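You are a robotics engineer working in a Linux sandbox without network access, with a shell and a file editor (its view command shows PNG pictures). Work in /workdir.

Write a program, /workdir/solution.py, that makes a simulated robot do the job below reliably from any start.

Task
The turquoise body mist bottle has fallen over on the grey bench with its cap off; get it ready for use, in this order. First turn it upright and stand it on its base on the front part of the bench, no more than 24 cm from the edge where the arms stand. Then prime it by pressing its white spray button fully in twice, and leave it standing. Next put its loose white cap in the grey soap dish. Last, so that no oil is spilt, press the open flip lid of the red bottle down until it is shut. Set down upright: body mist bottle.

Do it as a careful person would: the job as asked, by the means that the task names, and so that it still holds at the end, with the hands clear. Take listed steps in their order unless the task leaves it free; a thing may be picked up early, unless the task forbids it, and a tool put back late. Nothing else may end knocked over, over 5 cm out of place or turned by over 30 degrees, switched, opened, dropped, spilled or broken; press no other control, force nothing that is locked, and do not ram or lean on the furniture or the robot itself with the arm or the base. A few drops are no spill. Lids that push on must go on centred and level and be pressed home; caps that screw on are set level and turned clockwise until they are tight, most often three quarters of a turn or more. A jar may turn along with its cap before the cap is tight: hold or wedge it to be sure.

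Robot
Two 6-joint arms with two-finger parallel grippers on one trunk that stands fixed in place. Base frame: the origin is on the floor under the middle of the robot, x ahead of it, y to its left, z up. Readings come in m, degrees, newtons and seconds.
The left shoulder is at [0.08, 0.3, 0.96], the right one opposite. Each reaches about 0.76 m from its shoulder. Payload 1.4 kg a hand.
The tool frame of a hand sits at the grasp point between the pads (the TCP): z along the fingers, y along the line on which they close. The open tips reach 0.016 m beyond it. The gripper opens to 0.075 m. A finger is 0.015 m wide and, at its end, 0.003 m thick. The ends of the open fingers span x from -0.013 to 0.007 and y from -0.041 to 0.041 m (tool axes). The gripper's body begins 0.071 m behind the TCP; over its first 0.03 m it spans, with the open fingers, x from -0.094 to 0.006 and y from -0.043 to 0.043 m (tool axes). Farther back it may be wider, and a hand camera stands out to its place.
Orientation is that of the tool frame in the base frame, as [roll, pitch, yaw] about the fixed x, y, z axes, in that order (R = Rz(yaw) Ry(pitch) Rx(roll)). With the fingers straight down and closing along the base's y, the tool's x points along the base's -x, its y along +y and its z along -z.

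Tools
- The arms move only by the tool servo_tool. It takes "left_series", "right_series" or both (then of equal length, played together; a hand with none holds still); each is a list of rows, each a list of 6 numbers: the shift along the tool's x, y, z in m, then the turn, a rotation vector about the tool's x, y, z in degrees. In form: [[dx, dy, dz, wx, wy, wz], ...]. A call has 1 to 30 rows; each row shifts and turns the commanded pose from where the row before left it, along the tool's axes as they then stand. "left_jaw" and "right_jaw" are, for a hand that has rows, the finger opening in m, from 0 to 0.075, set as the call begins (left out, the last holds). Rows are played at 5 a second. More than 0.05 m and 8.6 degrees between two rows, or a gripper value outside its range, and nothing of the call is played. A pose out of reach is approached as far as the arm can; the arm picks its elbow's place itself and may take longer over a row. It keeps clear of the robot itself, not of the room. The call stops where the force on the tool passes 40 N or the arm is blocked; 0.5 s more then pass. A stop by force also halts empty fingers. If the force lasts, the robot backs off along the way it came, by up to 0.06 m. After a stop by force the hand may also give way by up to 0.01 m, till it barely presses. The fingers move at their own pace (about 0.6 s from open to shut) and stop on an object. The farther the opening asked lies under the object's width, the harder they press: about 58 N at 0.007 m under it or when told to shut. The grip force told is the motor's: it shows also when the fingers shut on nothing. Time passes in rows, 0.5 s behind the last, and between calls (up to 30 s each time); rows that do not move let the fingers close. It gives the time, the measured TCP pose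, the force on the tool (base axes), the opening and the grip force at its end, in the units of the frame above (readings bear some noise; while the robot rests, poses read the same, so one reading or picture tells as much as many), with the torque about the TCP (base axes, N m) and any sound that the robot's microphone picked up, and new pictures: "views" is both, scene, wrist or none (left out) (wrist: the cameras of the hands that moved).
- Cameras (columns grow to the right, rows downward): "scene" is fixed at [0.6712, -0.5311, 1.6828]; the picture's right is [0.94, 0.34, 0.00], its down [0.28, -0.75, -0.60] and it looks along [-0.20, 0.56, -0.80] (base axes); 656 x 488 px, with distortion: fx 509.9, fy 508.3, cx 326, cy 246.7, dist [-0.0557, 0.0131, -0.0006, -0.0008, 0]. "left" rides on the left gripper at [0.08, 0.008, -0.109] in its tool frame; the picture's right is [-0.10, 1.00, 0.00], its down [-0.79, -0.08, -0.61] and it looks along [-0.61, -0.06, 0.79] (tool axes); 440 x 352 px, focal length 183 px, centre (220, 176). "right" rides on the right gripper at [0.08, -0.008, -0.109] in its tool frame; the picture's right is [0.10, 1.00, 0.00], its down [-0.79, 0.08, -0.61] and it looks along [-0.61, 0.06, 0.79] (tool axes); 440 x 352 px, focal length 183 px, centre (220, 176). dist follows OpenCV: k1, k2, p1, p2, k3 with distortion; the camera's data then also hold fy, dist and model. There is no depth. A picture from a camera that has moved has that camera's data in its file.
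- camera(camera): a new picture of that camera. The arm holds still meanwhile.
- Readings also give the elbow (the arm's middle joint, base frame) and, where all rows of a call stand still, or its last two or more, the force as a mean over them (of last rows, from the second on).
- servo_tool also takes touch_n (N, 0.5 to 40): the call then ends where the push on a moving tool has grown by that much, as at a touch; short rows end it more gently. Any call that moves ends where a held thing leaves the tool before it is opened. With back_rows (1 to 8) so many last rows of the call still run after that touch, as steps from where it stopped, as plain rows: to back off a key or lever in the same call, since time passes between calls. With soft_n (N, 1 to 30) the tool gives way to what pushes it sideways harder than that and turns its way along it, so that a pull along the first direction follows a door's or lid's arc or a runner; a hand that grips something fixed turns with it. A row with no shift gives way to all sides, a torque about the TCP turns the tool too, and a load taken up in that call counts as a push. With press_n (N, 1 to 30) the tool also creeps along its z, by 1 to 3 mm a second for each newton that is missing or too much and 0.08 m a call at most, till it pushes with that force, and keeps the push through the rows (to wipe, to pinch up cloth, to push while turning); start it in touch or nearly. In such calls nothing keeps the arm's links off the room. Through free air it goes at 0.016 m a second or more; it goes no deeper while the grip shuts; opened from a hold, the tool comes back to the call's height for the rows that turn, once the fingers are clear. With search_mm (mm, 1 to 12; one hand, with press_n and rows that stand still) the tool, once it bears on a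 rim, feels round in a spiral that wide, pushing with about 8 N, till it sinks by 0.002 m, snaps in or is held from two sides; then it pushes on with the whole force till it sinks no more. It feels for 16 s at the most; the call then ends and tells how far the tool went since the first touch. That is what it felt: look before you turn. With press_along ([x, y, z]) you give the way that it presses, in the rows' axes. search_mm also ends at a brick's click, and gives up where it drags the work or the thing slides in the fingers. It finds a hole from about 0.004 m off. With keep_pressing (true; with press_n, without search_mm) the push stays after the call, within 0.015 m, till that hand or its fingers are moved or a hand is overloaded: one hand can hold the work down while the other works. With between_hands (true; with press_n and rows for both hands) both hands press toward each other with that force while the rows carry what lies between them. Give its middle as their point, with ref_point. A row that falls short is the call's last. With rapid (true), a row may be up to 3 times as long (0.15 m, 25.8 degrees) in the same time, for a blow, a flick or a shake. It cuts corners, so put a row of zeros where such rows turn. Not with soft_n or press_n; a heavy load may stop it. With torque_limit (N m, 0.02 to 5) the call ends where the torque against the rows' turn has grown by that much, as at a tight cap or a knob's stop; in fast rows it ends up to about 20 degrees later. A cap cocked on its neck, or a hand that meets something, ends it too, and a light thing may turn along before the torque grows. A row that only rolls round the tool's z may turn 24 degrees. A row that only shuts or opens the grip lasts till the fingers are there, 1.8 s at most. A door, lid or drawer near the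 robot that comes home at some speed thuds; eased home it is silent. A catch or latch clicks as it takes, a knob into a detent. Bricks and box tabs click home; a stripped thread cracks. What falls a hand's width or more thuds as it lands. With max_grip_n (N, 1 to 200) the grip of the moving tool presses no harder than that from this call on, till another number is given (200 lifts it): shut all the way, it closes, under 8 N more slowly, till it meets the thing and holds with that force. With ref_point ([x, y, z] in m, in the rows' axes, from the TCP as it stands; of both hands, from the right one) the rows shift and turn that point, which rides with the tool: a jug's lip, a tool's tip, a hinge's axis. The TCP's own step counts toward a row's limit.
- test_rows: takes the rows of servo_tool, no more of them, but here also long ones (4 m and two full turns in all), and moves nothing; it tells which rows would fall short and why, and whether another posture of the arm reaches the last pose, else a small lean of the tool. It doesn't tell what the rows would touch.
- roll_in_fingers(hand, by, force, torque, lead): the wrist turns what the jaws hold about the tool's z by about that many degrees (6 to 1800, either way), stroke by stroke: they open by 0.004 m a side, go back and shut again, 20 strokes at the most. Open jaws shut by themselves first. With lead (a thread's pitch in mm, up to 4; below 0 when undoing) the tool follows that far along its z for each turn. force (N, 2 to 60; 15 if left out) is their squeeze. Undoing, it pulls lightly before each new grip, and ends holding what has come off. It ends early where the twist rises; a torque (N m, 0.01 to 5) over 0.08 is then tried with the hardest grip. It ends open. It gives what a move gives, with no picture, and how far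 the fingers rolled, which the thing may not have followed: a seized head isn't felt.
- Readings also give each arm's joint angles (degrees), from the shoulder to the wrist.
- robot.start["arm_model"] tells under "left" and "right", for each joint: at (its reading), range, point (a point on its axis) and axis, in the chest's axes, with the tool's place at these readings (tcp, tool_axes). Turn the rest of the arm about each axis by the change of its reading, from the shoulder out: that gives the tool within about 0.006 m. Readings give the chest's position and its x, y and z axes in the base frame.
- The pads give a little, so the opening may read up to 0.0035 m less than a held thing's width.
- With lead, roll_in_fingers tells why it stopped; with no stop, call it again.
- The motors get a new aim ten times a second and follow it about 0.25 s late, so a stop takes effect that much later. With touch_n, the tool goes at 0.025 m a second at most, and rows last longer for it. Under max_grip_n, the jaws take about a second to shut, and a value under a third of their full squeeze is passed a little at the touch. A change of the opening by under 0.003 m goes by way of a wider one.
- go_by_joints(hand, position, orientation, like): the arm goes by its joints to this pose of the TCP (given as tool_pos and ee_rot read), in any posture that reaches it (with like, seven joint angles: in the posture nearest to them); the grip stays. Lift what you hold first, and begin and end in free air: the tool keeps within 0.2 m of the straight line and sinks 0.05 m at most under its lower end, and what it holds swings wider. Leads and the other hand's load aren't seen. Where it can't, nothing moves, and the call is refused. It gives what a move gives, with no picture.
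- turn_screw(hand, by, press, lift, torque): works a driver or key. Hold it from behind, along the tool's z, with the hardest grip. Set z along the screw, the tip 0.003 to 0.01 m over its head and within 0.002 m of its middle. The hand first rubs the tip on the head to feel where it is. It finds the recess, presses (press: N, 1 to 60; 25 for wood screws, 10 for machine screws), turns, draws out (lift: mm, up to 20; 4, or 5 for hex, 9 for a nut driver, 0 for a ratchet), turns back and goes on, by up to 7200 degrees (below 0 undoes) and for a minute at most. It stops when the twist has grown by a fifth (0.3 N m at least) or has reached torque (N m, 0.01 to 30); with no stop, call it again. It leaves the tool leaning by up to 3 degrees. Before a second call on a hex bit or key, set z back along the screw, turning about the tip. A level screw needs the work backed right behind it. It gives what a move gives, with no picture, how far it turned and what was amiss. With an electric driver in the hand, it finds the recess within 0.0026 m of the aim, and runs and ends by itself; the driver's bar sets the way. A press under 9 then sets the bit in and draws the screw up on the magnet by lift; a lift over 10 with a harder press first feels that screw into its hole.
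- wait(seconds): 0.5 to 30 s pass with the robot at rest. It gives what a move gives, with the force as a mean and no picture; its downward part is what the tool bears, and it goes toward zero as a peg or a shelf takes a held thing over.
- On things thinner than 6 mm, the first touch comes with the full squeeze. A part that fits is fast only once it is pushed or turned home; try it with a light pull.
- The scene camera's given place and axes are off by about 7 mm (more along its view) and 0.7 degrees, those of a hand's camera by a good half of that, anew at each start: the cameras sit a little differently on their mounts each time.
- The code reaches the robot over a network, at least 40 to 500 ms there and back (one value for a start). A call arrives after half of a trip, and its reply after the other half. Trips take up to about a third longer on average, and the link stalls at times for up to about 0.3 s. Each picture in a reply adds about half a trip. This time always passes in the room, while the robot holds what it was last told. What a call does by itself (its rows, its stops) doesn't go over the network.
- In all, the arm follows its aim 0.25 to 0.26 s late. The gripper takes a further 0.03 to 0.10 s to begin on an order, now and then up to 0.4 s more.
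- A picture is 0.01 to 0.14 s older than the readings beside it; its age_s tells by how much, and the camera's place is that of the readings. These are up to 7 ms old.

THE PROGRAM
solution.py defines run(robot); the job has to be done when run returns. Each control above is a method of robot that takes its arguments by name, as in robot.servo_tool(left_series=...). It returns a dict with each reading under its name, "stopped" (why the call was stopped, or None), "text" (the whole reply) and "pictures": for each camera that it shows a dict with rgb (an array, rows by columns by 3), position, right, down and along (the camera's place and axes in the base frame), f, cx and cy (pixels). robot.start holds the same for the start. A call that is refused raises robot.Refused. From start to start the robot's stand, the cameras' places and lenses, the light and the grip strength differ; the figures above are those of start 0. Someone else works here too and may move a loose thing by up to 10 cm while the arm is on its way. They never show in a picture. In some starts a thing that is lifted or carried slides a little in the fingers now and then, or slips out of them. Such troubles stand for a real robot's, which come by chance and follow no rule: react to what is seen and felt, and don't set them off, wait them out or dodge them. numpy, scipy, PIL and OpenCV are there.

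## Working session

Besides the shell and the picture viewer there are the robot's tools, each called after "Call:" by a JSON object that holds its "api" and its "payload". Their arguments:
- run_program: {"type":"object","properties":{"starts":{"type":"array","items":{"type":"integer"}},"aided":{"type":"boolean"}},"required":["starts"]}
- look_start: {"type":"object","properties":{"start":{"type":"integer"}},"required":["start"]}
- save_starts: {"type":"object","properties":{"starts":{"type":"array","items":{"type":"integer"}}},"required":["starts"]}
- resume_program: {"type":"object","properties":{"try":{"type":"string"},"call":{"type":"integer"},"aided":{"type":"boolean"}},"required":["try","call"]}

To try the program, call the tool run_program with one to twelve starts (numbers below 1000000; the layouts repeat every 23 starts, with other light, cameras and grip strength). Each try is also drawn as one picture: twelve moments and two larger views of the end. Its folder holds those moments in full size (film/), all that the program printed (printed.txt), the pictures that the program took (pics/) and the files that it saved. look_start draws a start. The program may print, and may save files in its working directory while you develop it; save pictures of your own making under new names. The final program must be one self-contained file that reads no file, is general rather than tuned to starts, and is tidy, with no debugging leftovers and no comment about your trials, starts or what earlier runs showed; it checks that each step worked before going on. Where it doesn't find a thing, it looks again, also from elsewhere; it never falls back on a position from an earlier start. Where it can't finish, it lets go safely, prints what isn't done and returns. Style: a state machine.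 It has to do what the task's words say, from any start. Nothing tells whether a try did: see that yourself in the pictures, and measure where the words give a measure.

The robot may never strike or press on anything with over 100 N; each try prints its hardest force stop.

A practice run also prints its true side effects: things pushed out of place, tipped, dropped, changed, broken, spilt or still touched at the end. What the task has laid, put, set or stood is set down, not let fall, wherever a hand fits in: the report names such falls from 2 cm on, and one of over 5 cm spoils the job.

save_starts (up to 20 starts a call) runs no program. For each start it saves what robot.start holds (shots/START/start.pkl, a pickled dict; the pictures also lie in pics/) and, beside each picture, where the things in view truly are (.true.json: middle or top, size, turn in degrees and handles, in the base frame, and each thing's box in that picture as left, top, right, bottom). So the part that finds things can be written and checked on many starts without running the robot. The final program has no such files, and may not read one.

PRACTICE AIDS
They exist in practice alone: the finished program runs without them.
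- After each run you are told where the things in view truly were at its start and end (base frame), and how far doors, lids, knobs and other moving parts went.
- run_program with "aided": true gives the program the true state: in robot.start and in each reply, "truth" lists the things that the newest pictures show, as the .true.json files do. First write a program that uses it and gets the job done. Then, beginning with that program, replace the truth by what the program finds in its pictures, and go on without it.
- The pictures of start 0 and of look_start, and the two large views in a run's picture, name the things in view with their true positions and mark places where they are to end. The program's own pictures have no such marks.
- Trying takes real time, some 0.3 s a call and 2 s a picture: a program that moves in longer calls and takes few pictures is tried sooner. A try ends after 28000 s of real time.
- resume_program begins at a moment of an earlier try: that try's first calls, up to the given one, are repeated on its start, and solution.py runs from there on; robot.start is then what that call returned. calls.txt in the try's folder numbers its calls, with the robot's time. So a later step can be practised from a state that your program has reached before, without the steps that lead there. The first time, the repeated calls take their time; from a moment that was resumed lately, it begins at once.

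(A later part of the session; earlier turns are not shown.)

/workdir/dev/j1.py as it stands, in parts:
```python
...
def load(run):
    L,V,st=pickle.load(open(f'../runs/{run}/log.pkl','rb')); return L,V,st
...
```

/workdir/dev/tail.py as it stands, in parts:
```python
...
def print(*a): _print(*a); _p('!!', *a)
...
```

```bash
cd /workdir; python3 - <<'E'
import pickle,numpy as np,glob
np.set_printoptions(precision=2,suppress=True,linewidth=200,floatmode='fixed')
o=pickle.load(open(sorted(glob.glob('runs/*/o.pkl'))[-1],'rb'))
for t in dict.fromkeys(x[0] for x in o):
    L=np.array([x[3] for x in o if x[0]==t]); P=np.array([x[4] for x in o if x[0]==t]); print(t,'lead',L.mean(0),'sd',L.std(0),'pos sd',P.std(0))
for x in o:
    if x[0] in('still','step'): print(x[0],x[2],x[3],x[4])
E
```

```text
still lead [ 0.03 -0.52 -0.19 -0.51 -0.09 -0.10] sd [0.10 0.05 0.25 0.11 0.08 0.23] pos sd [1.18 0.74 1.42]
up1 lead [ 0.20  0.80 -0.63  0.36  0.30  0.32] sd [0.06 0.19 0.24 0.15 0.16 0.09] pos sd [0.53 0.19 0.77]
dn1 lead [-0.11 -0.76  0.49 -0.62 -0.18 -0.14] sd [0.09 0.18 0.21 0.26 0.08 0.10] pos sd [0.51 0.62 1.14]
up4 lead [ 0.17  0.71 -0.89  0.76  0.42  0.28] sd [0.07 0.08 0.15 0.16 0.09 0.09] pos sd [0.28 0.45 0.38]
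dn4 lead [-0.13 -0.89  0.58 -0.52 -0.30 -0.32] sd [0.13 0.11 0.21 0.18 0.17 0.05] pos sd [0.22 0.72 0.89]
up12 lead [ 0.22  0.50 -0.39  0.35  0.46  0.28] sd [0.10 0.16 0.21 0.10 0.17 0.08] pos sd [0.58 0.47 0.40]
dn12 lead [-0.19 -0.62  0.25 -0.35 -0.33 -0.35] sd [0.07 0.09 0.23 0.21 0.14 0.10] pos sd [0.35 0.30 0.43]
step lead [ 0.12  0.53 -0.72  0.51  0.37  0.18] sd [0.09 0.35 0.24 0.24 0.18 0.14] pos sd [0.55 0.42 1.76]
stepb lead [-0.24 -0.50  0.17 -0.26 -0.32 -0.28] sd [0.11 0.42 0.32 0.30 0.19 0.14] pos sd [0.65 0.45 2.24]
away lead [-0.06  0.04 -0.42  0.24 -0.03 -0.04] sd [0.15 0.84 0.72 0.55 0.28 0.28] pos sd [1.47 0.65 3.29]
dither lead [ 0.01  0.06 -0.48  0.23  0.01 -0.00] sd [0.06 0.19 0.28 0.14 0.09 0.09] pos sd [0.84 0.50 0.84]
still [ 0.00  0.01 -0.06  0.05  0.00  0.00] [ 0.11 -0.50 -0.37 -0.63 -0.03  0.08] [-2.50  1.00 -7.60]
still [ 0.00  0.03 -0.06  0.03  0.00  0.00] [ 0.11 -0.53 -0.31 -0.66 -0.03  0.08] [-2.40  1.00 -7.50]
still [-0.00 -0.09  0.14 -0.15 -0.00  0.00] [ 0.11 -0.44 -0.45 -0.51 -0.03  0.08] [-2.40  1.00 -7.40]
still [ 0.00  0.03 -0.06  0.03  0.00  0.00] [ 0.11 -0.46 -0.39 -0.54 -0.03  0.08] [-2.30  1.00 -7.30]
still [ 0.00  0.00 -0.03  0.02  0.00  0.00] [ 0.11 -0.47 -0.36 -0.57 -0.03  0.08] [-2.30  1.00 -7.20]
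still [-0.02  0.00 -0.00  0.00 -0.01 -0.01] [-0.10 -0.58  0.13 -0.38 -0.19 -0.39] [ 0.04 -0.53 -4.47]
still [0.00 0.00 0.00 0.00 0.00 0.00] [-0.10 -0.58  0.13 -0.38 -0.19 -0.39] [ 0.04 -0.53 -4.47]
still [0.00 0.00 0.00 0.00 0.00 0.00] [-0.10 -0.58  0.13 -0.38 -0.19 -0.39] [ 0.04 -0.53 -4.47]
step [ 0.16  0.01 -0.02 -0.09  0.14  0.05] [-0.03 -0.28 -0.15  0.01 -0.03 -0.14] [ 0.15 -0.28 -3.15]
step [ 0.11 -0.04  0.09 -0.06  0.01  0.01] [ 0.08  0.05 -0.54  0.36  0.26  0.15] [-0.25 -0.02 -2.33]
step [ 0.11  0.04 -0.10  0.16  0.19  0.30] [ 0.19  0.31 -0.74  0.51  0.37  0.15] [-0.73  0.54 -1.32]
step [ 0.25  0.03 -0.22  0.38  0.08  0.40] [ 0.16  0.58 -0.82  0.43  0.59  0.05] [-1.70 -0.40 -0.00]
step [ 0.29  0.35 -0.56  0.40  0.63  0.14] [ 0.09  0.53 -0.56  0.33  0.26  0.21] [-1.27  0.16  1.11]
step [ 0.15  0.03 -0.09  0.05  0.10  0.11] [ 0.17  0.80 -0.77  0.57  0.46  0.40] [-1.43  0.32  2.33]
step [ 0.16  0.08  0.04 -0.02  0.18  0.41] [ 0.23  1.02 -1.11  0.89  0.57  0.29] [-1.58  0.39  2.54]
step [ 0.31  0.75 -0.80  0.85  0.51  0.23] [ 0.14  0.57 -0.61  0.34  0.36  0.36] [-1.43  0.36  1.15]
step [ 0.18  0.08 -0.03 -0.05  0.12  0.36] [ 0.18  0.79 -0.88  0.69  0.54  0.29] [-1.26  0.13  1.86]
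step [ 0.47  0.26 -0.16  0.10  0.65  0.50] [-0.07  0.83 -1.02  0.89  0.19  0.09] [-0.99 -1.00  1.67]
step [-0.01  0.67 -0.76  0.69 -0.05  0.30] [ 0.17  0.46 -0.56  0.50  0.55  0.09] [-0.51 -0.13  0.97]
step [ 0.26  0.06 -0.01  0.17  0.50  0.12] [ 0.14  0.71 -0.85  0.63  0.35  0.27] [-1.22  0.35  1.28]
```

```bash
cd /workdir/dev && wc -l p*.py tail.py && cat p0_head.py p1_geo.py p2_view.py
```

```text
   17 p0_head.py
   80 p1_geo.py
  315 p2_view.py
  169 p3_things.py
  249 p4_arm.py
  255 p5_plan.py
  338 p6_job.py
   62 tail.py
 1485 total
"""Stand the body mist bottle up, prime it, put its cap in the soap dish and shut the oil's lid.

The scene camera finds the things roughly. Each hand then places them against its own fingers by
fitting their outlines in its camera's picture. The arms are soft, so moves are planned in joint
space with the joints' friction allowed for, and pushes are made by leading the joints.
Lengths are in metres and angles in degrees, except for joint angles, which are in radians.
"""
from collections import Counter, namedtuple
from copy import copy
from itertools import product

import cv2
import numpy as np
from scipy.spatial.transform import Rotation

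BENCH_Z = 0.85
UP = np.array([0.0, 0.0, 1.0])


# ---------------------------------------------------------------- geometry

class Pose(namedtuple("Pose", "p R")):
    """A place and a rotation matrix."""

    def at(self, points):
        """Points of this frame, seen from outside."""
        return np.asarray(points, float) @ self.R.T + self.p

    def local(self, points):
        """Outside points, seen from this frame."""
        return (np.asarray(points, float) - self.p) @ self.R

    def __matmul__(self, other):
        return Pose(self.at(other.p), self.R @ other.R)

    def inverse(self):
        return Pose(-self.p @ self.R, self.R.T)

    def shifted(self, by):
        return Pose(self.p + by, self.R)


ORIGIN = Pose(np.zeros(3), np.eye(3))


def norm(v):
    return float(np.linalg.norm(v))


def unit(v):
    v = np.asarray(v, float)
    return v / np.maximum(np.linalg.norm(v, axis=-1, keepdims=True), 1e-12)


def rot(vector):
    return Rotation.from_rotvec(vector).as_matrix()


def rotvec(R):
    return Rotation.from_matrix(R).as_rotvec()


def turn_between(a, b):
    """The least rotation that takes direction a to direction b."""
    axis = np.cross(a, b)
    return rot(unit(axis) * np.arctan2(norm(axis), np.dot(a, b)))


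def angle_between(a, b):
    return float(np.degrees(np.arctan2(norm(np.cross(a, b)), np.dot(a, b))))


def azimuth_of(v):
    return float(np.degrees(np.arctan2(v[1], v[0])))


def heading(azimuth):
    return np.array([np.cos(np.radians(azimuth)), np.sin(np.radians(azimuth)), 0.0])


def axes(azimuth, tilt=0.0, roll=0.0):
    """Axes whose z leans from straight up toward the azimuth, rolled about that z."""
    return Rotation.from_euler("ZYZ", [azimuth, tilt, roll], degrees=True).as_matrix()


def tool_axes(azimuth, tilt, roll=0.0):
    """Axes of a hand whose fingers lean from straight down toward the azimuth."""
    return axes(azimuth, 180.0 - tilt, roll)


def grid(*ranges):
    return np.array(list(product(*ranges)), float)


def span(half, step):
    count = int(round(half / step))
    return np.arange(-count, count + 1) * step


# ---------------------------------------------------------------- pictures

class View:
    """A picture with its camera. hidden lists the corners of solids that stand in its way."""

    def __init__(self, picture, frame=None, hidden=()):
        rgb = np.asarray(picture["rgb"], np.float32)
        self.rgb = cv2.GaussianBlur(rgb, (0, 0), 0.7)
        self.height, self.width = rgb.shape[:2]
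        self.frame = frame or camera_frame(picture)
        self.focal = np.array([picture["f"], picture.get("fy", picture["f"])], float)
        self.centre = np.array([picture["cx"], picture["cy"]], float) - 0.5
        self.dist = np.array(picture.get("dist", np.zeros(5)), float)
        self.free = np.zeros((self.height, self.width), np.uint8)
        self.free[3:-3, 3:-3] = 1
        for corners in hidden:
            hull = cv2.convexHull(self.project(corners).round().astype(np.int32))
            cv2.fillConvexPoly(self.free, hull, 0)
            cv2.polylines(self.free, [hull], True, 0, 5)
        self.balance()

    def balance(self):
        """Take the colour cast out, so that the bench looks grey."""
        pixels = self.project(grid(0.7 + span(0.16, 0.02), span(0.5, 0.02), [BENCH_Z]))
        samples = self.colours(pixels)[self.sees(pixels)] + 1
        if len(samples) >= 30:
            cast = np.median(samples / samples.mean(1, keepdims=True), 0)
            self.rgb = self.rgb / np.clip(cast, 0.85, 1.15).astype(np.float32)

    def without(self, balls):
        """The same picture with these balls masked."""
        other = copy(self)
        other.free = self.free.copy()
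        depths = self.frame.local(balls[:, :3])[:, 2]
        for pixel, depth, radius in zip(self.project(balls[:, :3]), depths, balls[:, 3]):
            if depth > radius:
                cv2.circle(other.free, tuple(map(int, pixel)), int(self.focal[0] * radius / depth), 0, -1)
        return other

    def project(self, points):
        local = self.frame.local(points)
        xy = np.clip(local[..., :2] / np.maximum(local[..., 2:], 1e-3), -3.0, 3.0)
        x, y = xy[..., 0], xy[..., 1]
        k1, k2, p1, p2, k3 = self.dist
        r2 = x * x + y * y
        gain = 1 + r2 * (k1 + r2 * (k2 + r2 * k3))
        bent = np.stack([x * gain + 2 * p1 * x * y + p2 * (r2 + 2 * x * x),
                         y * gain + 2 * p2 * x * y + p1 * (r2 + 2 * y * y)], -1)
        return bent * self.focal + self.centre

    def on_level(self, pixels, z):
        """Where the rays through these pixels meet the level z."""
        (fx, fy), (cx, cy) = self.focal, self.centre
        matrix = np.array([[fx, 0, cx], [0, fy, cy], [0, 0, 1]])
        xy = cv2.undistortPoints(np.reshape(pixels, (-1, 1, 2)).astype(float), matrix, self.dist)
        rays = np.c_[xy.reshape(-1, 2), np.ones(len(xy))] @ self.frame.R.T
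        return self.frame.p + rays * (z - self.frame.p[2]) / np.minimum(rays[:, 2:], -1e-3)

    def colours(self, pixels):
        """Colours at an array of pixel positions."""
        flat = np.reshape(pixels, (-1, 2)).astype(np.float32)
        rows = np.resize(flat, (len(flat) // 4096 + 1, min(len(flat), 4096), 2))
        found = cv2.remap(self.rgb, rows, None, cv2.INTER_LINEAR, borderMode=cv2.BORDER_REPLICATE)
        return found.reshape(-1, 3)[:len(flat)].reshape(np.shape(pixels)[:-1] + (3,))

    def sees(self, pixels):
        column = np.clip(np.round(pixels[..., 0]), 0, self.width - 1).astype(int)
        row = np.clip(np.round(pixels[..., 1]), 0, self.height - 1).astype(int)
        return self.free[row, column] > 0

    def blobs(self, test, least):
        """Pixel lists of the patches whose colour passes the test, the largest first."""
        mask = (test(self.rgb) & (self.free > 0)).astype(np.uint8)
        mask = cv2.morphologyEx(mask, cv2.MORPH_CLOSE, np.ones((3, 3), np.uint8))
        count, labels, stats, _ = cv2.connectedComponentsWithStats(mask)
        order = sorted(range(1, count), key=lambda k: -stats[k, cv2.CC_STAT_AREA])
        return [np.argwhere(labels == k)[:, ::-1] for k in order
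                if stats[k, cv2.CC_STAT_AREA] >= least]


def camera_frame(picture):
    R = np.array([picture["right"], picture["down"], picture["along"]], float).T
    return Pose(np.array(picture["position"], float), Rotation.from_matrix(R).as_matrix())


def channels(rgb):
    return np.moveaxis(rgb, -1, 0)


def is_teal(rgb):
    r, g, b = channels(rgb)
    return (np.minimum(g, b) > 1.3 * r + 8) & (b < 1.5 * g) & (g < 1.35 * b)


def is_red(rgb):
    r, g, b = channels(rgb)
    return r > 2.0 * np.maximum(g, b) + 10


def is_pink(rgb):
    r, g, b = channels(rgb)
    return (r > 1.07 * g) & (r < 1.5 * g) & (b > 0.9 * g) & stands_out(rgb)


def is_clutter(rgb):
    """Strong yellows and greens, which none of the job's things has."""
    r, g, b = channels(rgb)
    return ((g > 1.7 * b + 15) & (g > 0.55 * r)) | (g > 1.3 * np.maximum(r, b) + 8)


def is_white(rgb):
    r, g, b = channels(rgb)
    near_clutter = cv2.dilate(is_clutter(rgb).astype(np.uint8), np.ones((15, 15), np.uint8)) > 0
    return ((np.abs(r - g) < 0.08 * g) & (b > 0.97 * g) & (b < 1.3 * g) & stands_out(rgb)
            & ~near_clutter)


def stands_out(rgb):
    """Where a picture is brighter than the surroundings."""
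    level = np.clip(rgb.mean(-1), 0, 255).astype(np.uint8)
    return level > 1.2 * cv2.medianBlur(level, 61)


def edge_strength(kind, inner, outer):
    """How clearly the step from the inner to the outer colour is an edge of this kind."""
    r, g, b = channels(inner - outer)
    if kind == "teal":
        return np.maximum((g + b) / 2 - r, 0) / 8
    if kind == "red":
        return np.maximum(r - g, 0) / 12
    if kind == "pink":
        return np.maximum(r - g, 0) / 5
    level = (inner + outer).mean(-1) / 2 + 20
    if kind == "dark":
        return np.maximum(-(r + g + b) / 3, 0) / (0.1 * level)
    if kind == "light":
        return np.maximum(b, 0) / (0.08 * level)
    return np.sqrt((r * r + g * g + b * b) / 3) / (0.08 * level)


# ---------------------------------------------------------------- outlines

Outline = namedtuple("Outline", "points normals kinds")


class Loft:
    """A convex solid along z, given by rings of (height, half width[, half depth]).

    kind names the edge that its outline makes. ends tells how each end looks: "same" as the
    wall, "other" (a change of colour), "hidden" (no edge there), or a kind of edge of its own.
    """

    def __init__(self, rings, kind, ends=("same", "same"), power=2.0, pose=ORIGIN, step=0.004):
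        rings = np.array([(ring[0], ring[1], ring[-1]) for ring in rings])
        z = np.linspace(rings[0, 0], rings[-1, 0], max(2, round(np.ptp(rings[:, 0]) / step) + 1))
        width, depth = (np.interp(z, rings[:, 0], rings[:, k]) for k in (1, 2))
        angle = np.linspace(0, 2 * np.pi, 48, endpoint=False)
        c, s = np.cos(angle), np.sin(angle)
        radius = (np.abs(c) ** power + np.abs(s) ** power) ** (-1 / power)
        mesh = np.stack([np.outer(width, c * radius), np.outer(depth, s * radius),
                         np.outer(z, np.ones(48))], -1)
        self.mesh = pose.at(mesh)
        self.round = unit(np.roll(self.mesh, -1, 1) - np.roll(self.mesh, 1, 1))
        self.along = unit(np.gradient(self.mesh, axis=0))
        self.normal = unit(np.cross(self.round, self.along))
        self.axis, self.kind, self.ends = pose.R[:, 2], kind, ends
        self.corners = self.mesh.reshape(-1, 3)
        self.middle = self.corners.mean(0)

    def hides(self, other, eye):
        """Whether the other part's edges are lost where this part lies behind or before them."""
        if "pink" in (self.kind, other.kind):
            return False
        return other.kind == "red" or norm(self.middle - eye) < norm(other.middle - eye)

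    def edges(self, eye):
        """Groups of (points, tangents, outward directions, kind) on the outline from the eye."""
        facing = np.sum(self.normal * (eye - self.mesh), -1)
        ring, k = np.nonzero((facing > 0) != (np.roll(facing, -1, 1) > 0))
        after = (k + 1) % facing.shape[1]
        share = (facing[ring, k] / (facing[ring, k] - facing[ring, after]))[:, None]
        points, normals = (a[ring, k] * (1 - share) + a[ring, after] * share
                           for a in (self.mesh, self.normal))
        groups = [(points, np.cross(normals, eye - points), normals, self.kind)]
        for end, sign, look in zip((0, -1), (-1, 1), self.ends):
            if look == "hidden":
                continue
            points, tangents, front = self.mesh[end], self.round[end], facing[end] > 0
            radial = unit(points - points.mean(0))
            lengthwise = sign * self.along[end]
            open_to_eye = sign * self.axis @ (eye - points.mean(0)) > 0
            if not open_to_eye or look == "other":
                groups.append((points[front], tangents[front], lengthwise[front], self.kind))
            elif look == "same":
                groups.append((points[~front], tangents[~front], radial[~front], self.kind))
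            else:
                groups.append((points, tangents, radial, look))
        return groups


def covered(hull_pixels, pixels, margin=1.0):
    """Which pixels lie inside the hull of the others by more than the margin."""
    hull = cv2.convexHull(hull_pixels.astype(np.float32))[:, 0]
    inward = unit(np.roll(hull, -1, 0) - hull)[:, ::-1] * [-1, 1]
    return (pixels @ inward.T - np.sum(hull * inward, 1)).min(1) > margin


def picture_normals(view, points, tangents, outward):
    pixels = view.project(points)
    along = unit(view.project(points + 1e-4 * unit(tangents)) - pixels)
    normals = along[:, ::-1] * [1, -1]
    out = view.project(points + 1e-4 * outward) - pixels
    return normals * np.where(np.sum(normals * out, 1) < 0, -1, 1)[:, None]


def outline(view, parts, pose):
    """The visible outline of a thing: its points in its own frame and their picture normals."""
    eye = pose.local(view.frame.p)
    points, normals, kinds = [], [], []
    for part in parts:
        groups = part.edges(eye)
        own, tangents, outward = (np.concatenate([g[k] for g in groups]) for k in range(3))
        keep = np.ones(len(own), bool)
        for other in parts:
            if other is not part and other.hides(part, eye):
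                keep &= ~covered(view.project(pose.at(other.corners)), view.project(pose.at(own)))
        points.append(own[keep])
        normals.append(picture_normals(view, pose.at(own), tangents @ pose.R.T,
                                       outward @ pose.R.T)[keep])
        kinds.append(np.concatenate([np.full(len(g[0]), g[3], "U5") for g in groups])[keep])
    return Outline(*map(np.concatenate, (points, normals, kinds)))


def response(view, line, pixels, width=1.0):
    """Edge strengths at pixels shaped (any, outline points, 2); zero where nothing is seen."""
    inner = view.colours(pixels - width * line.normals)
    outer = view.colours(pixels + width * line.normals)
    strength = np.zeros(pixels.shape[:-1])
    for kind in set(line.kinds):
        own = line.kinds == kind
        strength[:, own] = edge_strength(kind, inner[:, own], outer[:, own])
    return strength * view.sees(pixels)


def clarity(strength):
    return strength ** 2 / (1 + strength ** 2)


def best_shifts(view, parts, pose, shifts, count=1, width=2.0, apart=0.01):
    """Of the shifted poses, those whose outline lies best on edges, with their scores."""
    line = outline(view, parts, pose)
    line = Outline(*(a[::max(1, len(line.points) // 70)] for a in line))
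    if not len(line.points):
        return []
    scores = np.concatenate([
        clarity(response(view, line, view.project(pose.at(line.points) + some[:, None]), width)
                / width).mean(1)
        for some in np.array_split(shifts, len(shifts) // 2000 + 1)])
    found = []
    for _ in range(count):
        k = int(np.argmax(scores))
        found.append((scores[k], pose.shifted(shifts[k])))
        scores[np.linalg.norm(shifts - shifts[k], axis=1) < apart] = 0
    return found


def match_edges(view, line, pixels, reach):
    """For each outline point the offset along its normal to the best edge, and that edge's weight."""
    offsets = span(reach, 0.5)
    strength = response(view, line, pixels + offsets[:, None, None] * line.normals)
    before, here, after = strength[:-2], strength[1:-1], strength[2:]
    peaks = np.where((here >= before) & (here > after), here, 0)
    k = np.argmax(np.sqrt(peaks) * np.exp(-(offsets[1:-1, None] / reach) ** 2), 0)
    before, here, after, peak = (a[k, np.arange(len(k))] for a in (before, here, after, peaks))
    fraction = 0.5 * (after - before) / np.maximum(2 * here - before - after, 1e-6)
    return offsets[1:-1][k] + 0.5 * np.clip(fraction, -1, 1), clarity(peak)


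Fit = namedtuple("Fit", "pose support seen")


def fit(view, parts, pose, leeway, pivot=(0, 0, 0), frame=np.eye(3), reaches=(6, 5, 4, 3, 2.5, 2.5)):
    """Refine a pose on the picture's edges.

    leeway is how far it may be expected to shift along, and turn about, the frame's axes; it
    turns about the pivot. support is the share of its visible outline that lies on edges, and
    seen is the share of its outline that is visible.
    """
    scale = np.r_[leeway[:3], np.radians(leeway[3:])]
    centre = pose.at(pivot)

    def moved(x):
        turn = rot(frame @ (scale * x)[3:])
        return Pose(centre + frame @ (scale * x)[:3] + turn @ (pose.p - centre), turn @ pose.R)

    x = np.zeros(6)
    for reach in reaches:
        line = outline(view, parts, moved(x))
        if len(line.points) < 8:
            return Fit(pose, 0.0, 0.0)
        pixels = view.project(moved(x).at(line.points))
        offsets, weights = match_edges(view, line, pixels, reach)
        slopes = np.stack([np.sum((view.project(moved(x + 0.01 * e).at(line.points)) - pixels)
                                  * line.normals, 1) / 0.01 for e in np.eye(6)], 1)
        step = np.zeros(6)
        for _ in range(5):
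            misses = offsets - slopes @ step
            weighted = slopes.T * weights / (1 + (4 * misses / reach) ** 2) ** 2
            step = np.linalg.solve(weighted @ slopes + np.eye(6), weighted @ offsets - x)
        x = x + step
    seen = view.sees(pixels)
    agree = weights * np.exp(-0.5 * (offsets - slopes @ step) ** 2)
    return Fit(moved(x), float(agree[seen].sum() / max(seen.sum(), 1)), float(seen.mean()))
```

```bash
cd /workdir/dev && cat p3_things.py
```

```text
# ---------------------------------------------------------------- the things

MIST_RADIUS, MIST_HEIGHT = 0.0225, 0.181
CAP_RADIUS, CAP_HEIGHT = 0.0162, 0.049
SOAP_TOP = 0.016
HINGE = np.array([0.0, 0.016, 0.164])
LID_THICKNESS = 0.0116

MIST_PARTS = [
    Loft([(0.0072, MIST_RADIUS), (0.130, MIST_RADIUS)], "teal", ("other", "other")),
    Loft([(0.140, 0.0125), (0.161, 0.0125)], "any", ("hidden", "same"), step=0.002),
    Loft([(0.168, 0.008), (MIST_HEIGHT, 0.008)], "any", step=0.002)]
CAP_RINGS = [(0.0, CAP_RADIUS), (CAP_HEIGHT, CAP_RADIUS)]
DISH_PARTS = [
    Loft([(0.002, 0.0493, 0.0331), (0.024, 0.0622, 0.0452)], "any", ("hidden", "any"), 4.8),
    Loft([(0.012, 0.0301, 0.0172), (0.014, 0.0301, 0.0172)], "pink", power=2.6)]
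OIL_BODY = Loft([(0.001, 0.0234, 0.0137), (0.04, 0.0272, 0.0172), (0.09, 0.0289, 0.0179),
                 (0.12, 0.0301, 0.0179), (0.138, 0.0284, 0.0173), (0.153, 0.0239, 0.0143),
                 (0.163, 0.0234, 0.0125)], "red", power=3.1)


def oil_parts(opening):
    """The red bottle with its lid open by this angle."""
    lid = Pose(HINGE, rot([-np.radians(opening), 0, 0])) @ ORIGIN.shifted([0, -HINGE[1], 0])
    rings = [(0.0, 0.0229, 0.015), (LID_THICKNESS, 0.0229, 0.015)]
    return [OIL_BODY, Loft(rings, "red", power=2.6, pose=lid)]


# A way to rest: the parts seen, the thing's height over the bench and its tilt, the azimuths
# worth trying, and the point of the thing on which the patch of its colour is centred.
Stance = namedtuple("Stance", "parts lift tilt azimuths marker")
# radius and height bound the thing and balls fill it; slack is how far its patch of colour may
# lie from its marker; a sighting with less merit than sure is not believed.
Thing = namedtuple("Thing", "name colour stances radius height balls slack sure")
Sighting = namedtuple("Sighting", "thing stance pose support seen")

MIST = Thing(
    "body mist bottle", is_teal,
    [Stance(MIST_PARTS, 0.0, 0, [0], (0, 0, 0.07)),
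     Stance(MIST_PARTS, MIST_RADIUS, 90, range(0, 360, 12), (0, 0, 0.07))],
    MIST_RADIUS, MIST_HEIGHT,
    np.r_[grid([0], [0], np.linspace(0.02, 0.12, 6), [0.024]),
          [(0, 0, 0.15, 0.014), (0, 0, 0.172, 0.01)]], 0.04, 0.58)
CAP = Thing(
    "cap", is_white,
    [Stance([Loft(CAP_RINGS, "any", ("same", "light"), step=0.003)], 0.0, 0, [0], (0, 0, 0.045)),
     Stance([Loft(CAP_RINGS, "light", step=0.003)], CAP_RADIUS, 90, range(0, 180, 20), (0, 0, 0.025))],
    CAP_RADIUS, CAP_HEIGHT, grid([0], [0], (0.015, 0.034), [0.018]), 0.018, 0.55)
DISH = Thing(
    "soap dish", is_pink, [Stance(DISH_PARTS, 0.0, 0, range(0, 180, 12), (0, 0, 0.014))],
    0.07, 0.024, grid(span(0.051, 0.017), span(0.034, 0.017), [0.012], [0.013]), 0.025, 0.5)
OIL = Thing(
    "red bottle", is_red,
    [Stance(oil_parts(opening), 0.0, 0, range(0, 360 if opening else 180, 20), (0, 0, 0.095))
     for opening in (0, 60)],
    0.032, 0.2, grid((-0.012, 0.012), [0], np.linspace(0.02, 0.18, 8), [0.021]), 0.04, 0.5)


def placed(balls, pose):
    return np.c_[pose.at(balls[:, :3]), balls[:, 3]]


def in_work_area(p):
    return 0.4 < p[0] < 1.0 and abs(p[1]) < 0.65


def middle_of(sighting):
    return sighting.pose.at([0, 0, sighting.thing.height / 2])


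def refine(view, thing, stance, pose, loose):
    """Fit a thing near a pose. With loose its height and tilt may be off too, as a hand sees it."""
    level, lean = (0.012, 3.0) if loose else (0.003, 0.7)
    symmetric = len(stance.azimuths) == 1
    leeway = (0.015, 0.015, level, lean, lean, 0.1 if symmetric else 10.0)
    found = fit(view, stance.parts, pose, leeway, pivot=(0, 0, thing.height / 2))
    return Sighting(thing, stance, *found)


def merit(sighting):
    """The support of a sighting, less where much of the thing is out of sight."""
    return sighting.support * min(1.0, 0.3 + sighting.seen)


def search(view, thing, loose=False):
    """Sightings of a thing at the patches of its colour, the best first."""
    sightings = []
    for blob in view.blobs(thing.colour, 20)[:30]:
        guesses = []
        for stance in thing.stances:
            for azimuth in stance.azimuths:
                pose = Pose(np.zeros(3), axes(azimuth, stance.tilt))
                marker = pose.at(stance.marker)
                spot = view.on_level(blob.mean(0), BENCH_Z + stance.lift + marker[2])[0]
                scale = view.focal[0] / norm(spot - view.frame.p)
                share = len(blob) / (2 * thing.radius * thing.height * scale ** 2)
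                if in_work_area(spot) and 0.08 < share < 2.0:
                    steps = span(thing.slack, max(0.003, 2.0 / scale))
                    guesses += [(score, stance, moved) for score, moved in best_shifts(
                        view, stance.parts, pose.shifted(spot - marker), grid(steps, steps, [0]))]
        guesses.sort(key=lambda guess: -guess[0])
        for _, stance, pose in guesses[:4]:
            sighting = refine(view, thing, stance, pose, loose)
            corners = np.concatenate([part.corners for part in stance.parts])
            explained = covered(view.project(sighting.pose.at(corners)), blob, -2.0).mean()
            sightings.append(sighting._replace(support=sighting.support * (0.5 + 0.5 * explained)))
    return sorted(sightings, key=merit, reverse=True)


def find_edge(view):
    """The x of the bench's front edge: the last long straight edge before its bare top."""
    xs, ys = np.arange(0.34, 0.7, 0.002), span(0.55, 0.01)
    scores = np.zeros(len(xs))
    for slant in span(0.06, 0.005):
        points = grid(xs, ys, [BENCH_Z]).reshape(len(xs), len(ys), 3)
        points[..., 0] += slant * points[..., 1]
        inner, outer = (view.project(points + [x, 0, 0]) for x in (0.004, -0.004))
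        clear = clarity(edge_strength("any", view.colours(inner), view.colours(outer)))
        seen = view.sees(inner)
        scores = np.maximum(scores, (clear * seen).sum(1) / np.maximum(seen.sum(1), len(ys) / 3))
    peaks = np.nonzero((scores >= np.roll(scores, 1)) & (scores >= np.roll(scores, -1))
                       & (scores > 0.8 * scores.max()) & (scores > 0.45))[0]
    return float(xs[peaks[-1]]) if len(peaks) else None


def is_upright(sighting):
    return sighting.stance.tilt == 0


def levelled(sighting):
    """The sighting's pose with the tilt that its stance gives it."""
    R, tilt = sighting.pose.R, sighting.stance.tilt
    want = axes(azimuth_of(R[:, 2]), tilt)[:, 2]
    middle = np.array([0, 0, sighting.thing.height / 2])
    R = turn_between(R[:, 2], want) @ R
    return Pose(middle_of(sighting) - R @ middle, R)


def track(view, sighting, reach):
    """A new sighting from a hand's camera, within reach of an earlier one."""
    thing, stance = sighting.thing, sighting.stance
    pose, middle = levelled(sighting), middle_of(sighting)
    sight = turn_between(UP, unit(middle - view.frame.p))
    steps = span(reach, 2.2 * norm(middle - view.frame.p) / view.focal[0])
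    shifts = grid(steps, steps, span(0.75 * reach, 0.006)) @ sight.T
    guesses = []
    for turn in [0] if len(stance.azimuths) == 1 else [0, -5, 5]:
        turned = Pose(middle + axes(turn) @ (pose.p - middle), axes(turn) @ pose.R)
        guesses += best_shifts(view, stance.parts, turned, shifts, count=3)
    guesses.sort(key=lambda guess: -guess[0])
    sightings = [refine(view, thing, stance, guess, True) for _, guess in guesses[:5]]
    return max(sightings + [refine(view, thing, stance, pose, True)], key=merit)


def track_held(view, sighting, tool):
    """A new sighting of a thing that may have slid or swung between the pads."""
    parts, guesses = sighting.stance.parts, []
    shifts = grid(span(0.03, 0.002), [0], span(0.03, 0.002)) @ tool.R.T
    for turn in np.radians(span(24, 6)):
        swing = rot(turn * tool.R[:, 1])
        swung = Pose(tool.p + swing @ (sighting.pose.p - tool.p), swing @ sighting.pose.R)
        guesses += best_shifts(view, parts, swung, shifts)
    guesses.sort(key=lambda guess: -guess[0])
    fits = [fit(view, parts, pose, (0.006, 0.001, 0.006, 1.0, 5.0, 1.0), pose.local(tool.p), tool.R)
            for pose in [sighting.pose] + [pose for _, pose in guesses[:3]]]
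    best = max(fits[1:], key=lambda found: found.support)
    return Sighting(*sighting[:2], *(best if best.support > fits[0].support + 0.08 else fits[0]))
```

```bash
cd /workdir/dev && cat p4_arm.py
```

```text
# ---------------------------------------------------------------- the arms

JOINTS = [0, 1, 3, 4, 5, 6]
STIFFNESS = np.array([80.0, 80.0, 80.0, 10.0, 10.0, 10.0])     # N m per radian
FRICTION = np.radians([0.18, 0.68, 0.46, 0.35, 0.35, 0.35])     # lead that sets a joint going
WIDE_OPEN = 0.075
FINGERTIP = np.array([0.0045, 0.0, 0.0145])                     # the shut tips' lower corner

# Balls that fill a hand, as x, y, z and radius in its tool frame; a finger's y starts at its pad.
FINGER_BALLS = np.array([(-0.003, 0.001, 0.006, 0.010), (-0.010, 0.003, -0.015, 0.016),
                         (-0.022, 0.008, -0.045, 0.028)])
PALM_BALLS = np.array([(x, y, -0.095, 0.03) for x in (-0.02, -0.068) for y in (-0.025, 0.025)]
                      + [(-0.044, 0, -0.14, 0.045), (0.04, 0, -0.125, 0.015),
                         (0.08, 0, -0.118, 0.018)])


class Setback(Exception):
    """A step has not gone as planned."""


class Fingers:
    """The outline of the open fingers, as their own camera sees it."""

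    INNER = [(0.0041, 0.0136), (-0.0036, 0.014), (-0.0101, 0.008), (-0.0236, -0.0095),
             (-0.034, -0.0275)]
    OUTER = [(0.0004, 0.0149), (0.0027, 0.0138), (0.0074, -0.0122), (0.0148, -0.0296),
             (0.0199, -0.042)]

    def __init__(self, gap):
        self.groups = []
        shares = np.linspace(0.1, 0.9, 5)[:, None]
        for side in (-1, 1):
            inner = np.array([(x, side * gap / 2, z) for x, z in self.INNER])
            outer = np.array([(0.006, side * (gap / 2 + y), z) for y, z in self.OUTER])
            for corners, outward in ((inner, (-1.0, 0.0, 1.0)), (outer, (0.0, side, 0.6))):
                self.groups += [(a + shares * (b - a), np.tile(b - a, (5, 1)),
                                 np.tile(outward, (5, 1)), "dark")
                                for a, b in zip(corners, corners[1:])]

    def edges(self, _eye):
        return self.groups


def turn_about(axis, a, b):
    """The angle about an axis that takes a to b, in radians."""
    return np.arctan2(axis @ np.cross(a, b), a @ b - (a @ axis) * (b @ axis))


class Chain:
    """The kinematics of one arm: a swing, three pitch joints, a yaw and a roll."""

    def __init__(self, start, side):
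        model = start["arm_model"][side]
        chest = Pose(np.array(start["chest position"], float), np.array(start["chest axes"], float).T)
        tool = Rotation.from_matrix(np.transpose(model["tool_axes"])).as_matrix()
        self.zero = np.radians(model["at"])[JOINTS]
        self.low, self.high = np.radians(model["range"])[JOINTS].T
        self.axis = unit(np.array(model["axis"])[JOINTS] @ chest.R.T)
        self.point = chest.at(np.array(model["point"])[JOINTS])
        self.tool = chest @ Pose(np.array(model["tcp"], float), tool)
        self.wrist = self.point[5] + self.axis[5] * (self.axis[5] @ (self.point[4] - self.point[5]))

    def frames(self, q):
        """The tool's pose, and each joint's axis and a point on it."""
        motion, joint_axes, points = ORIGIN, [], []
        for axis, point, turn in zip(self.axis, self.point, rot(self.axis * (q - self.zero)[:, None])):
            joint_axes.append(motion.R @ axis)
            points.append(motion.at(point))
            motion = motion @ Pose(point - turn @ point, turn)
        return motion @ self.tool, np.array(joint_axes), np.array(points)

    def pose(self, q):
        return self.frames(q)[0]

    def angles(self, pose):
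        """The joint angles for a tool pose; the arm is stretched where that is out of reach."""
        axis, point, normal = self.axis, self.point, self.axis[1]
        motion = pose @ self.tool.inverse()
        wrist = motion.at(self.wrist) - point[0]
        swing = turn_about(axis[0], self.wrist - point[0], wrist)
        back = rot(-swing * axis[0])
        R, wrist = back @ motion.R, point[0] + back @ wrist
        pointing = R @ axis[5]
        ahead, across = unit(axis[5] - normal * (normal @ axis[5])), np.clip(pointing @ normal, -1, 1)
        yaw = turn_about(axis[4], axis[5], across * normal + np.sqrt(1 - across ** 2) * ahead)
        pitch = turn_about(normal, ahead, pointing)
        pitched = rot(pitch * normal)
        roll = turn_about(axis[5], axis[4], (pitched @ rot(yaw * axis[4])).T @ R @ axis[4])
        upper, fore = point[2] - point[1], point[3] - point[2]
        reach = wrist - pitched @ (self.wrist - point[3]) - point[1]
        cosine = (reach @ reach - upper @ upper - fore @ fore) / (2 * norm(upper) * norm(fore))
        elbow = np.arccos(np.clip(cosine, -1, 1)) - turn_about(normal, upper, fore)
        shoulder = turn_about(normal, upper + rot(elbow * normal) @ fore, reach)
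        q = self.zero + [swing, shoulder, elbow, pitch - shoulder - elbow, yaw, roll]
        return (q + np.pi) % (2 * np.pi) - np.pi

    def margin(self, q):
        """How many degrees a posture keeps from the joints' limits and from a stretched elbow."""
        upper, fore = np.diff(self.point[1:4], axis=0)
        bend = turn_about(self.axis[1], upper, fore) + q[2] - self.zero[2]
        return float(np.degrees(min(np.min(q - self.low), np.min(self.high - q), bend - 0.2)))

    def lead(self, q, force):
        """By how much the joints must be led to push down with a force at the fingertips."""
        tool, joint_axes, points = self.frames(q)
        return np.cross(joint_axes, tool.at(FINGERTIP) - points) @ (-force * UP) / STIFFNESS

    def balls(self, q, gap):
        """Balls that fill the hand and the arm, as rows of x, y, z and radius."""
        tool, _, points = self.frames(q)
        finger = FINGER_BALLS + [0, gap / 2, 0, 0]
        hand = np.r_[finger, finger * [1, -1, 1, 1], PALM_BALLS]
        links = np.r_[np.linspace(points[1], points[2], 5), np.linspace(points[2], points[3], 5)[1:],
                      points[4:]]
        return np.r_[np.c_[tool.at(hand[:, :3]), hand[:, 3]], np.c_[links, np.full(len(links), 0.042)]]

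    def bend(self, start, end):
        """Postures on the straight way between two, in joint space."""
        count = max(np.degrees(np.abs(end - start)).max() / 4.0,
                    norm(self.pose(end).p - self.pose(start).p) / 0.02, 1.0)
        return list(np.linspace(start, end, int(np.ceil(count)) + 1)[1:])

    def line(self, start, end, step=0.012):
        """Postures that take the tool straight from one pose to another."""
        turn = rotvec(end.R @ start.R.T)
        count = int(np.ceil(max(norm(end.p - start.p) / step, np.degrees(norm(turn)) / 3.0, 1.0)))
        return [self.angles(Pose(start.p + share * (end.p - start.p), rot(share * turn) @ start.R))
                for share in np.arange(1, count + 1) / count]


class Arm:
    """One arm: its readings, its commanded posture and its camera."""

    def __init__(self, robot, side):
        self.robot, self.side = robot, side
        self.chain = Chain(robot.start, side)
        self.read(robot.start)
        self.aim = self.q.copy()
        self.bias = np.zeros(6)
        self.sounds = []
        self.mount = self.find_mount(robot.start["pictures"][side])

    def read(self, reply):
        turn = Rotation.from_euler("xyz", reply[self.side + "_ee_rot"], degrees=True)
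        self.pose = Pose(np.array(reply[self.side + "_tool_pos"], float), turn.as_matrix())
        self.q = self.chain.angles(self.pose)
        self.gap = reply[self.side + "_finger_gap"]

    def find_mount(self, picture):
        """The camera's pose in the tool frame, set right by where it sees the fingers."""
        given = self.pose.inverse() @ camera_frame(picture)
        view, fingers = View(picture, given), [Fingers(self.gap)]
        shifts = grid(span(0.012, 0.0015), span(0.012, 0.0015), span(0.015, 0.003)) @ given.R.T
        _, rough = best_shifts(view, fingers, ORIGIN, shifts)[0]
        found = fit(view, fingers, rough, (0.004,) * 3 + (0.01, 0.01, 0.3), frame=given.R)
        return found.pose.inverse() @ given if found.support > 0.5 else given

    def view(self):
        """A new picture from the hand's camera, with the gripper masked."""
        picture = self.robot.camera(camera=self.side)["pictures"][self.side]
        finger = np.array([(0.007, 0, 0.018), (-0.013, 0, 0.018), (0.007, 0.004, 0.018),
                           (0.007, 0.03, -0.06), (0.007, 0, -0.07), (-0.06, 0, -0.07),
                           (-0.06, 0.03, -0.07)]) + [0, self.gap / 2, 0]
        palm = grid((0.008, -0.09), (-0.06, 0.06), (-0.058, -0.14))
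        hidden = [self.pose.at(corners) for corners in (finger, finger * [1, -1, 1], palm)]
        return View(picture, self.pose @ self.mount, hidden)

    def azimuth_to(self, point):
        return azimuth_of(point - self.chain.point[0])

    def play(self, aims, jaw=None, **options):
        """Command these joint angles, one a row, and wait for the arm to come to rest."""
        if jaw is not None:
            options[self.side + "_jaw"] = jaw
        aims = list(aims) + [aims[-1]]
        self.sounds = []
        for first in range(0, len(aims), 30):
            poses = [self.chain.pose(q) for q in [self.aim] + aims[first:first + 30]]
            rows = [np.r_[a.local(b.p), np.degrees(rotvec(a.R.T @ b.R))].tolist()
                    for a, b in zip(poses, poses[1:])]
            reply = self.robot.servo_tool(**{self.side + "_series": rows}, **options)
            self.read(reply)
            self.sounds.append(str(reply.get("heard", "")))
            self.aim = self.q.copy() if reply["stopped"] else aims[first:first + 30][-1]
            if reply["stopped"]:
                raise Setback(f"the {self.side} arm was stopped: {reply['stopped']}")

    def heard_click(self):
        return any("click" in sound for sound in self.sounds)

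    def follow(self, path, free=True, **options):
        """Go through these postures, each joint led by its friction and its standing error.

        In free air that error is learnt from where the arm comes to rest.
        """
        before, aims = self.q, []
        drag = np.clip(self.aim - self.q - self.bias, -FRICTION, FRICTION)
        steps = np.diff([before] + list(path), axis=0)
        for q, step in zip(path, steps):
            drag = np.where(np.abs(step) > 5e-4, FRICTION * np.sign(step), drag)
            aims.append(q + self.bias + drag)
        self.play(aims, **options)
        if free:
            lead = self.aim - self.q
            moved = np.abs(self.q - before) > 5e-4
            self.bias = np.where(moved, lead - drag, np.clip(self.bias, lead - FRICTION, lead + FRICTION))

    def settle(self, pose, within=0.0012):
        """Correct the last small miss of a pose."""
        for _ in range(4):
            if norm(self.pose.p - pose.p) < within:
                break
            self.follow([self.chain.angles(pose)])

    def glide(self, pose, step=0.012, **options):
        """Go straight to a pose."""
        path = self.chain.line(self.pose, pose, step)
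        if min(map(self.chain.margin, path)) < min(1.0, self.chain.margin(self.q)):
            raise Setback(f"the {self.side} arm cannot reach that far")
        self.follow(path, **options)

    def grip(self, jaw, force=200):
        """Set the fingers while the arm holds still."""
        self.play([self.aim] * 5, jaw, max_grip_n=force)

    def lower(self, most):
        """Go down in short steps until the hand stays behind; tell whether it did."""
        start = self.pose
        for depth in np.arange(0.005, most, 0.005):
            self.follow([self.chain.angles(start.shifted(-depth * UP))], free=False)
            if self.pose.p[2] - (start.p[2] - depth) > 0.007:
                self.follow([self.chain.angles(self.pose.shifted(-0.002 * UP))], free=False)
                return True
        return False

    def leads(self, rest, before, force):
        """Aims that take the fingertips' downward push from one force to another."""
        sinking = self.chain.angles(self.chain.pose(rest).shifted(-0.003 * UP)) - rest
        drag = FRICTION * np.clip(sinking / 1e-3, -1, 1)
        steps = np.linspace(before, force, int(np.ceil(abs(force - before) / 1.5)) + 1)[1:]
        return [rest + self.bias + drag + self.chain.lead(rest, step) for step in steps]

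    def push(self, rest, before, force):
        self.play(self.leads(rest, before, force))

    def ease(self, rest, force):
        self.play(self.chain.bend(self.aim, rest + self.bias))
```

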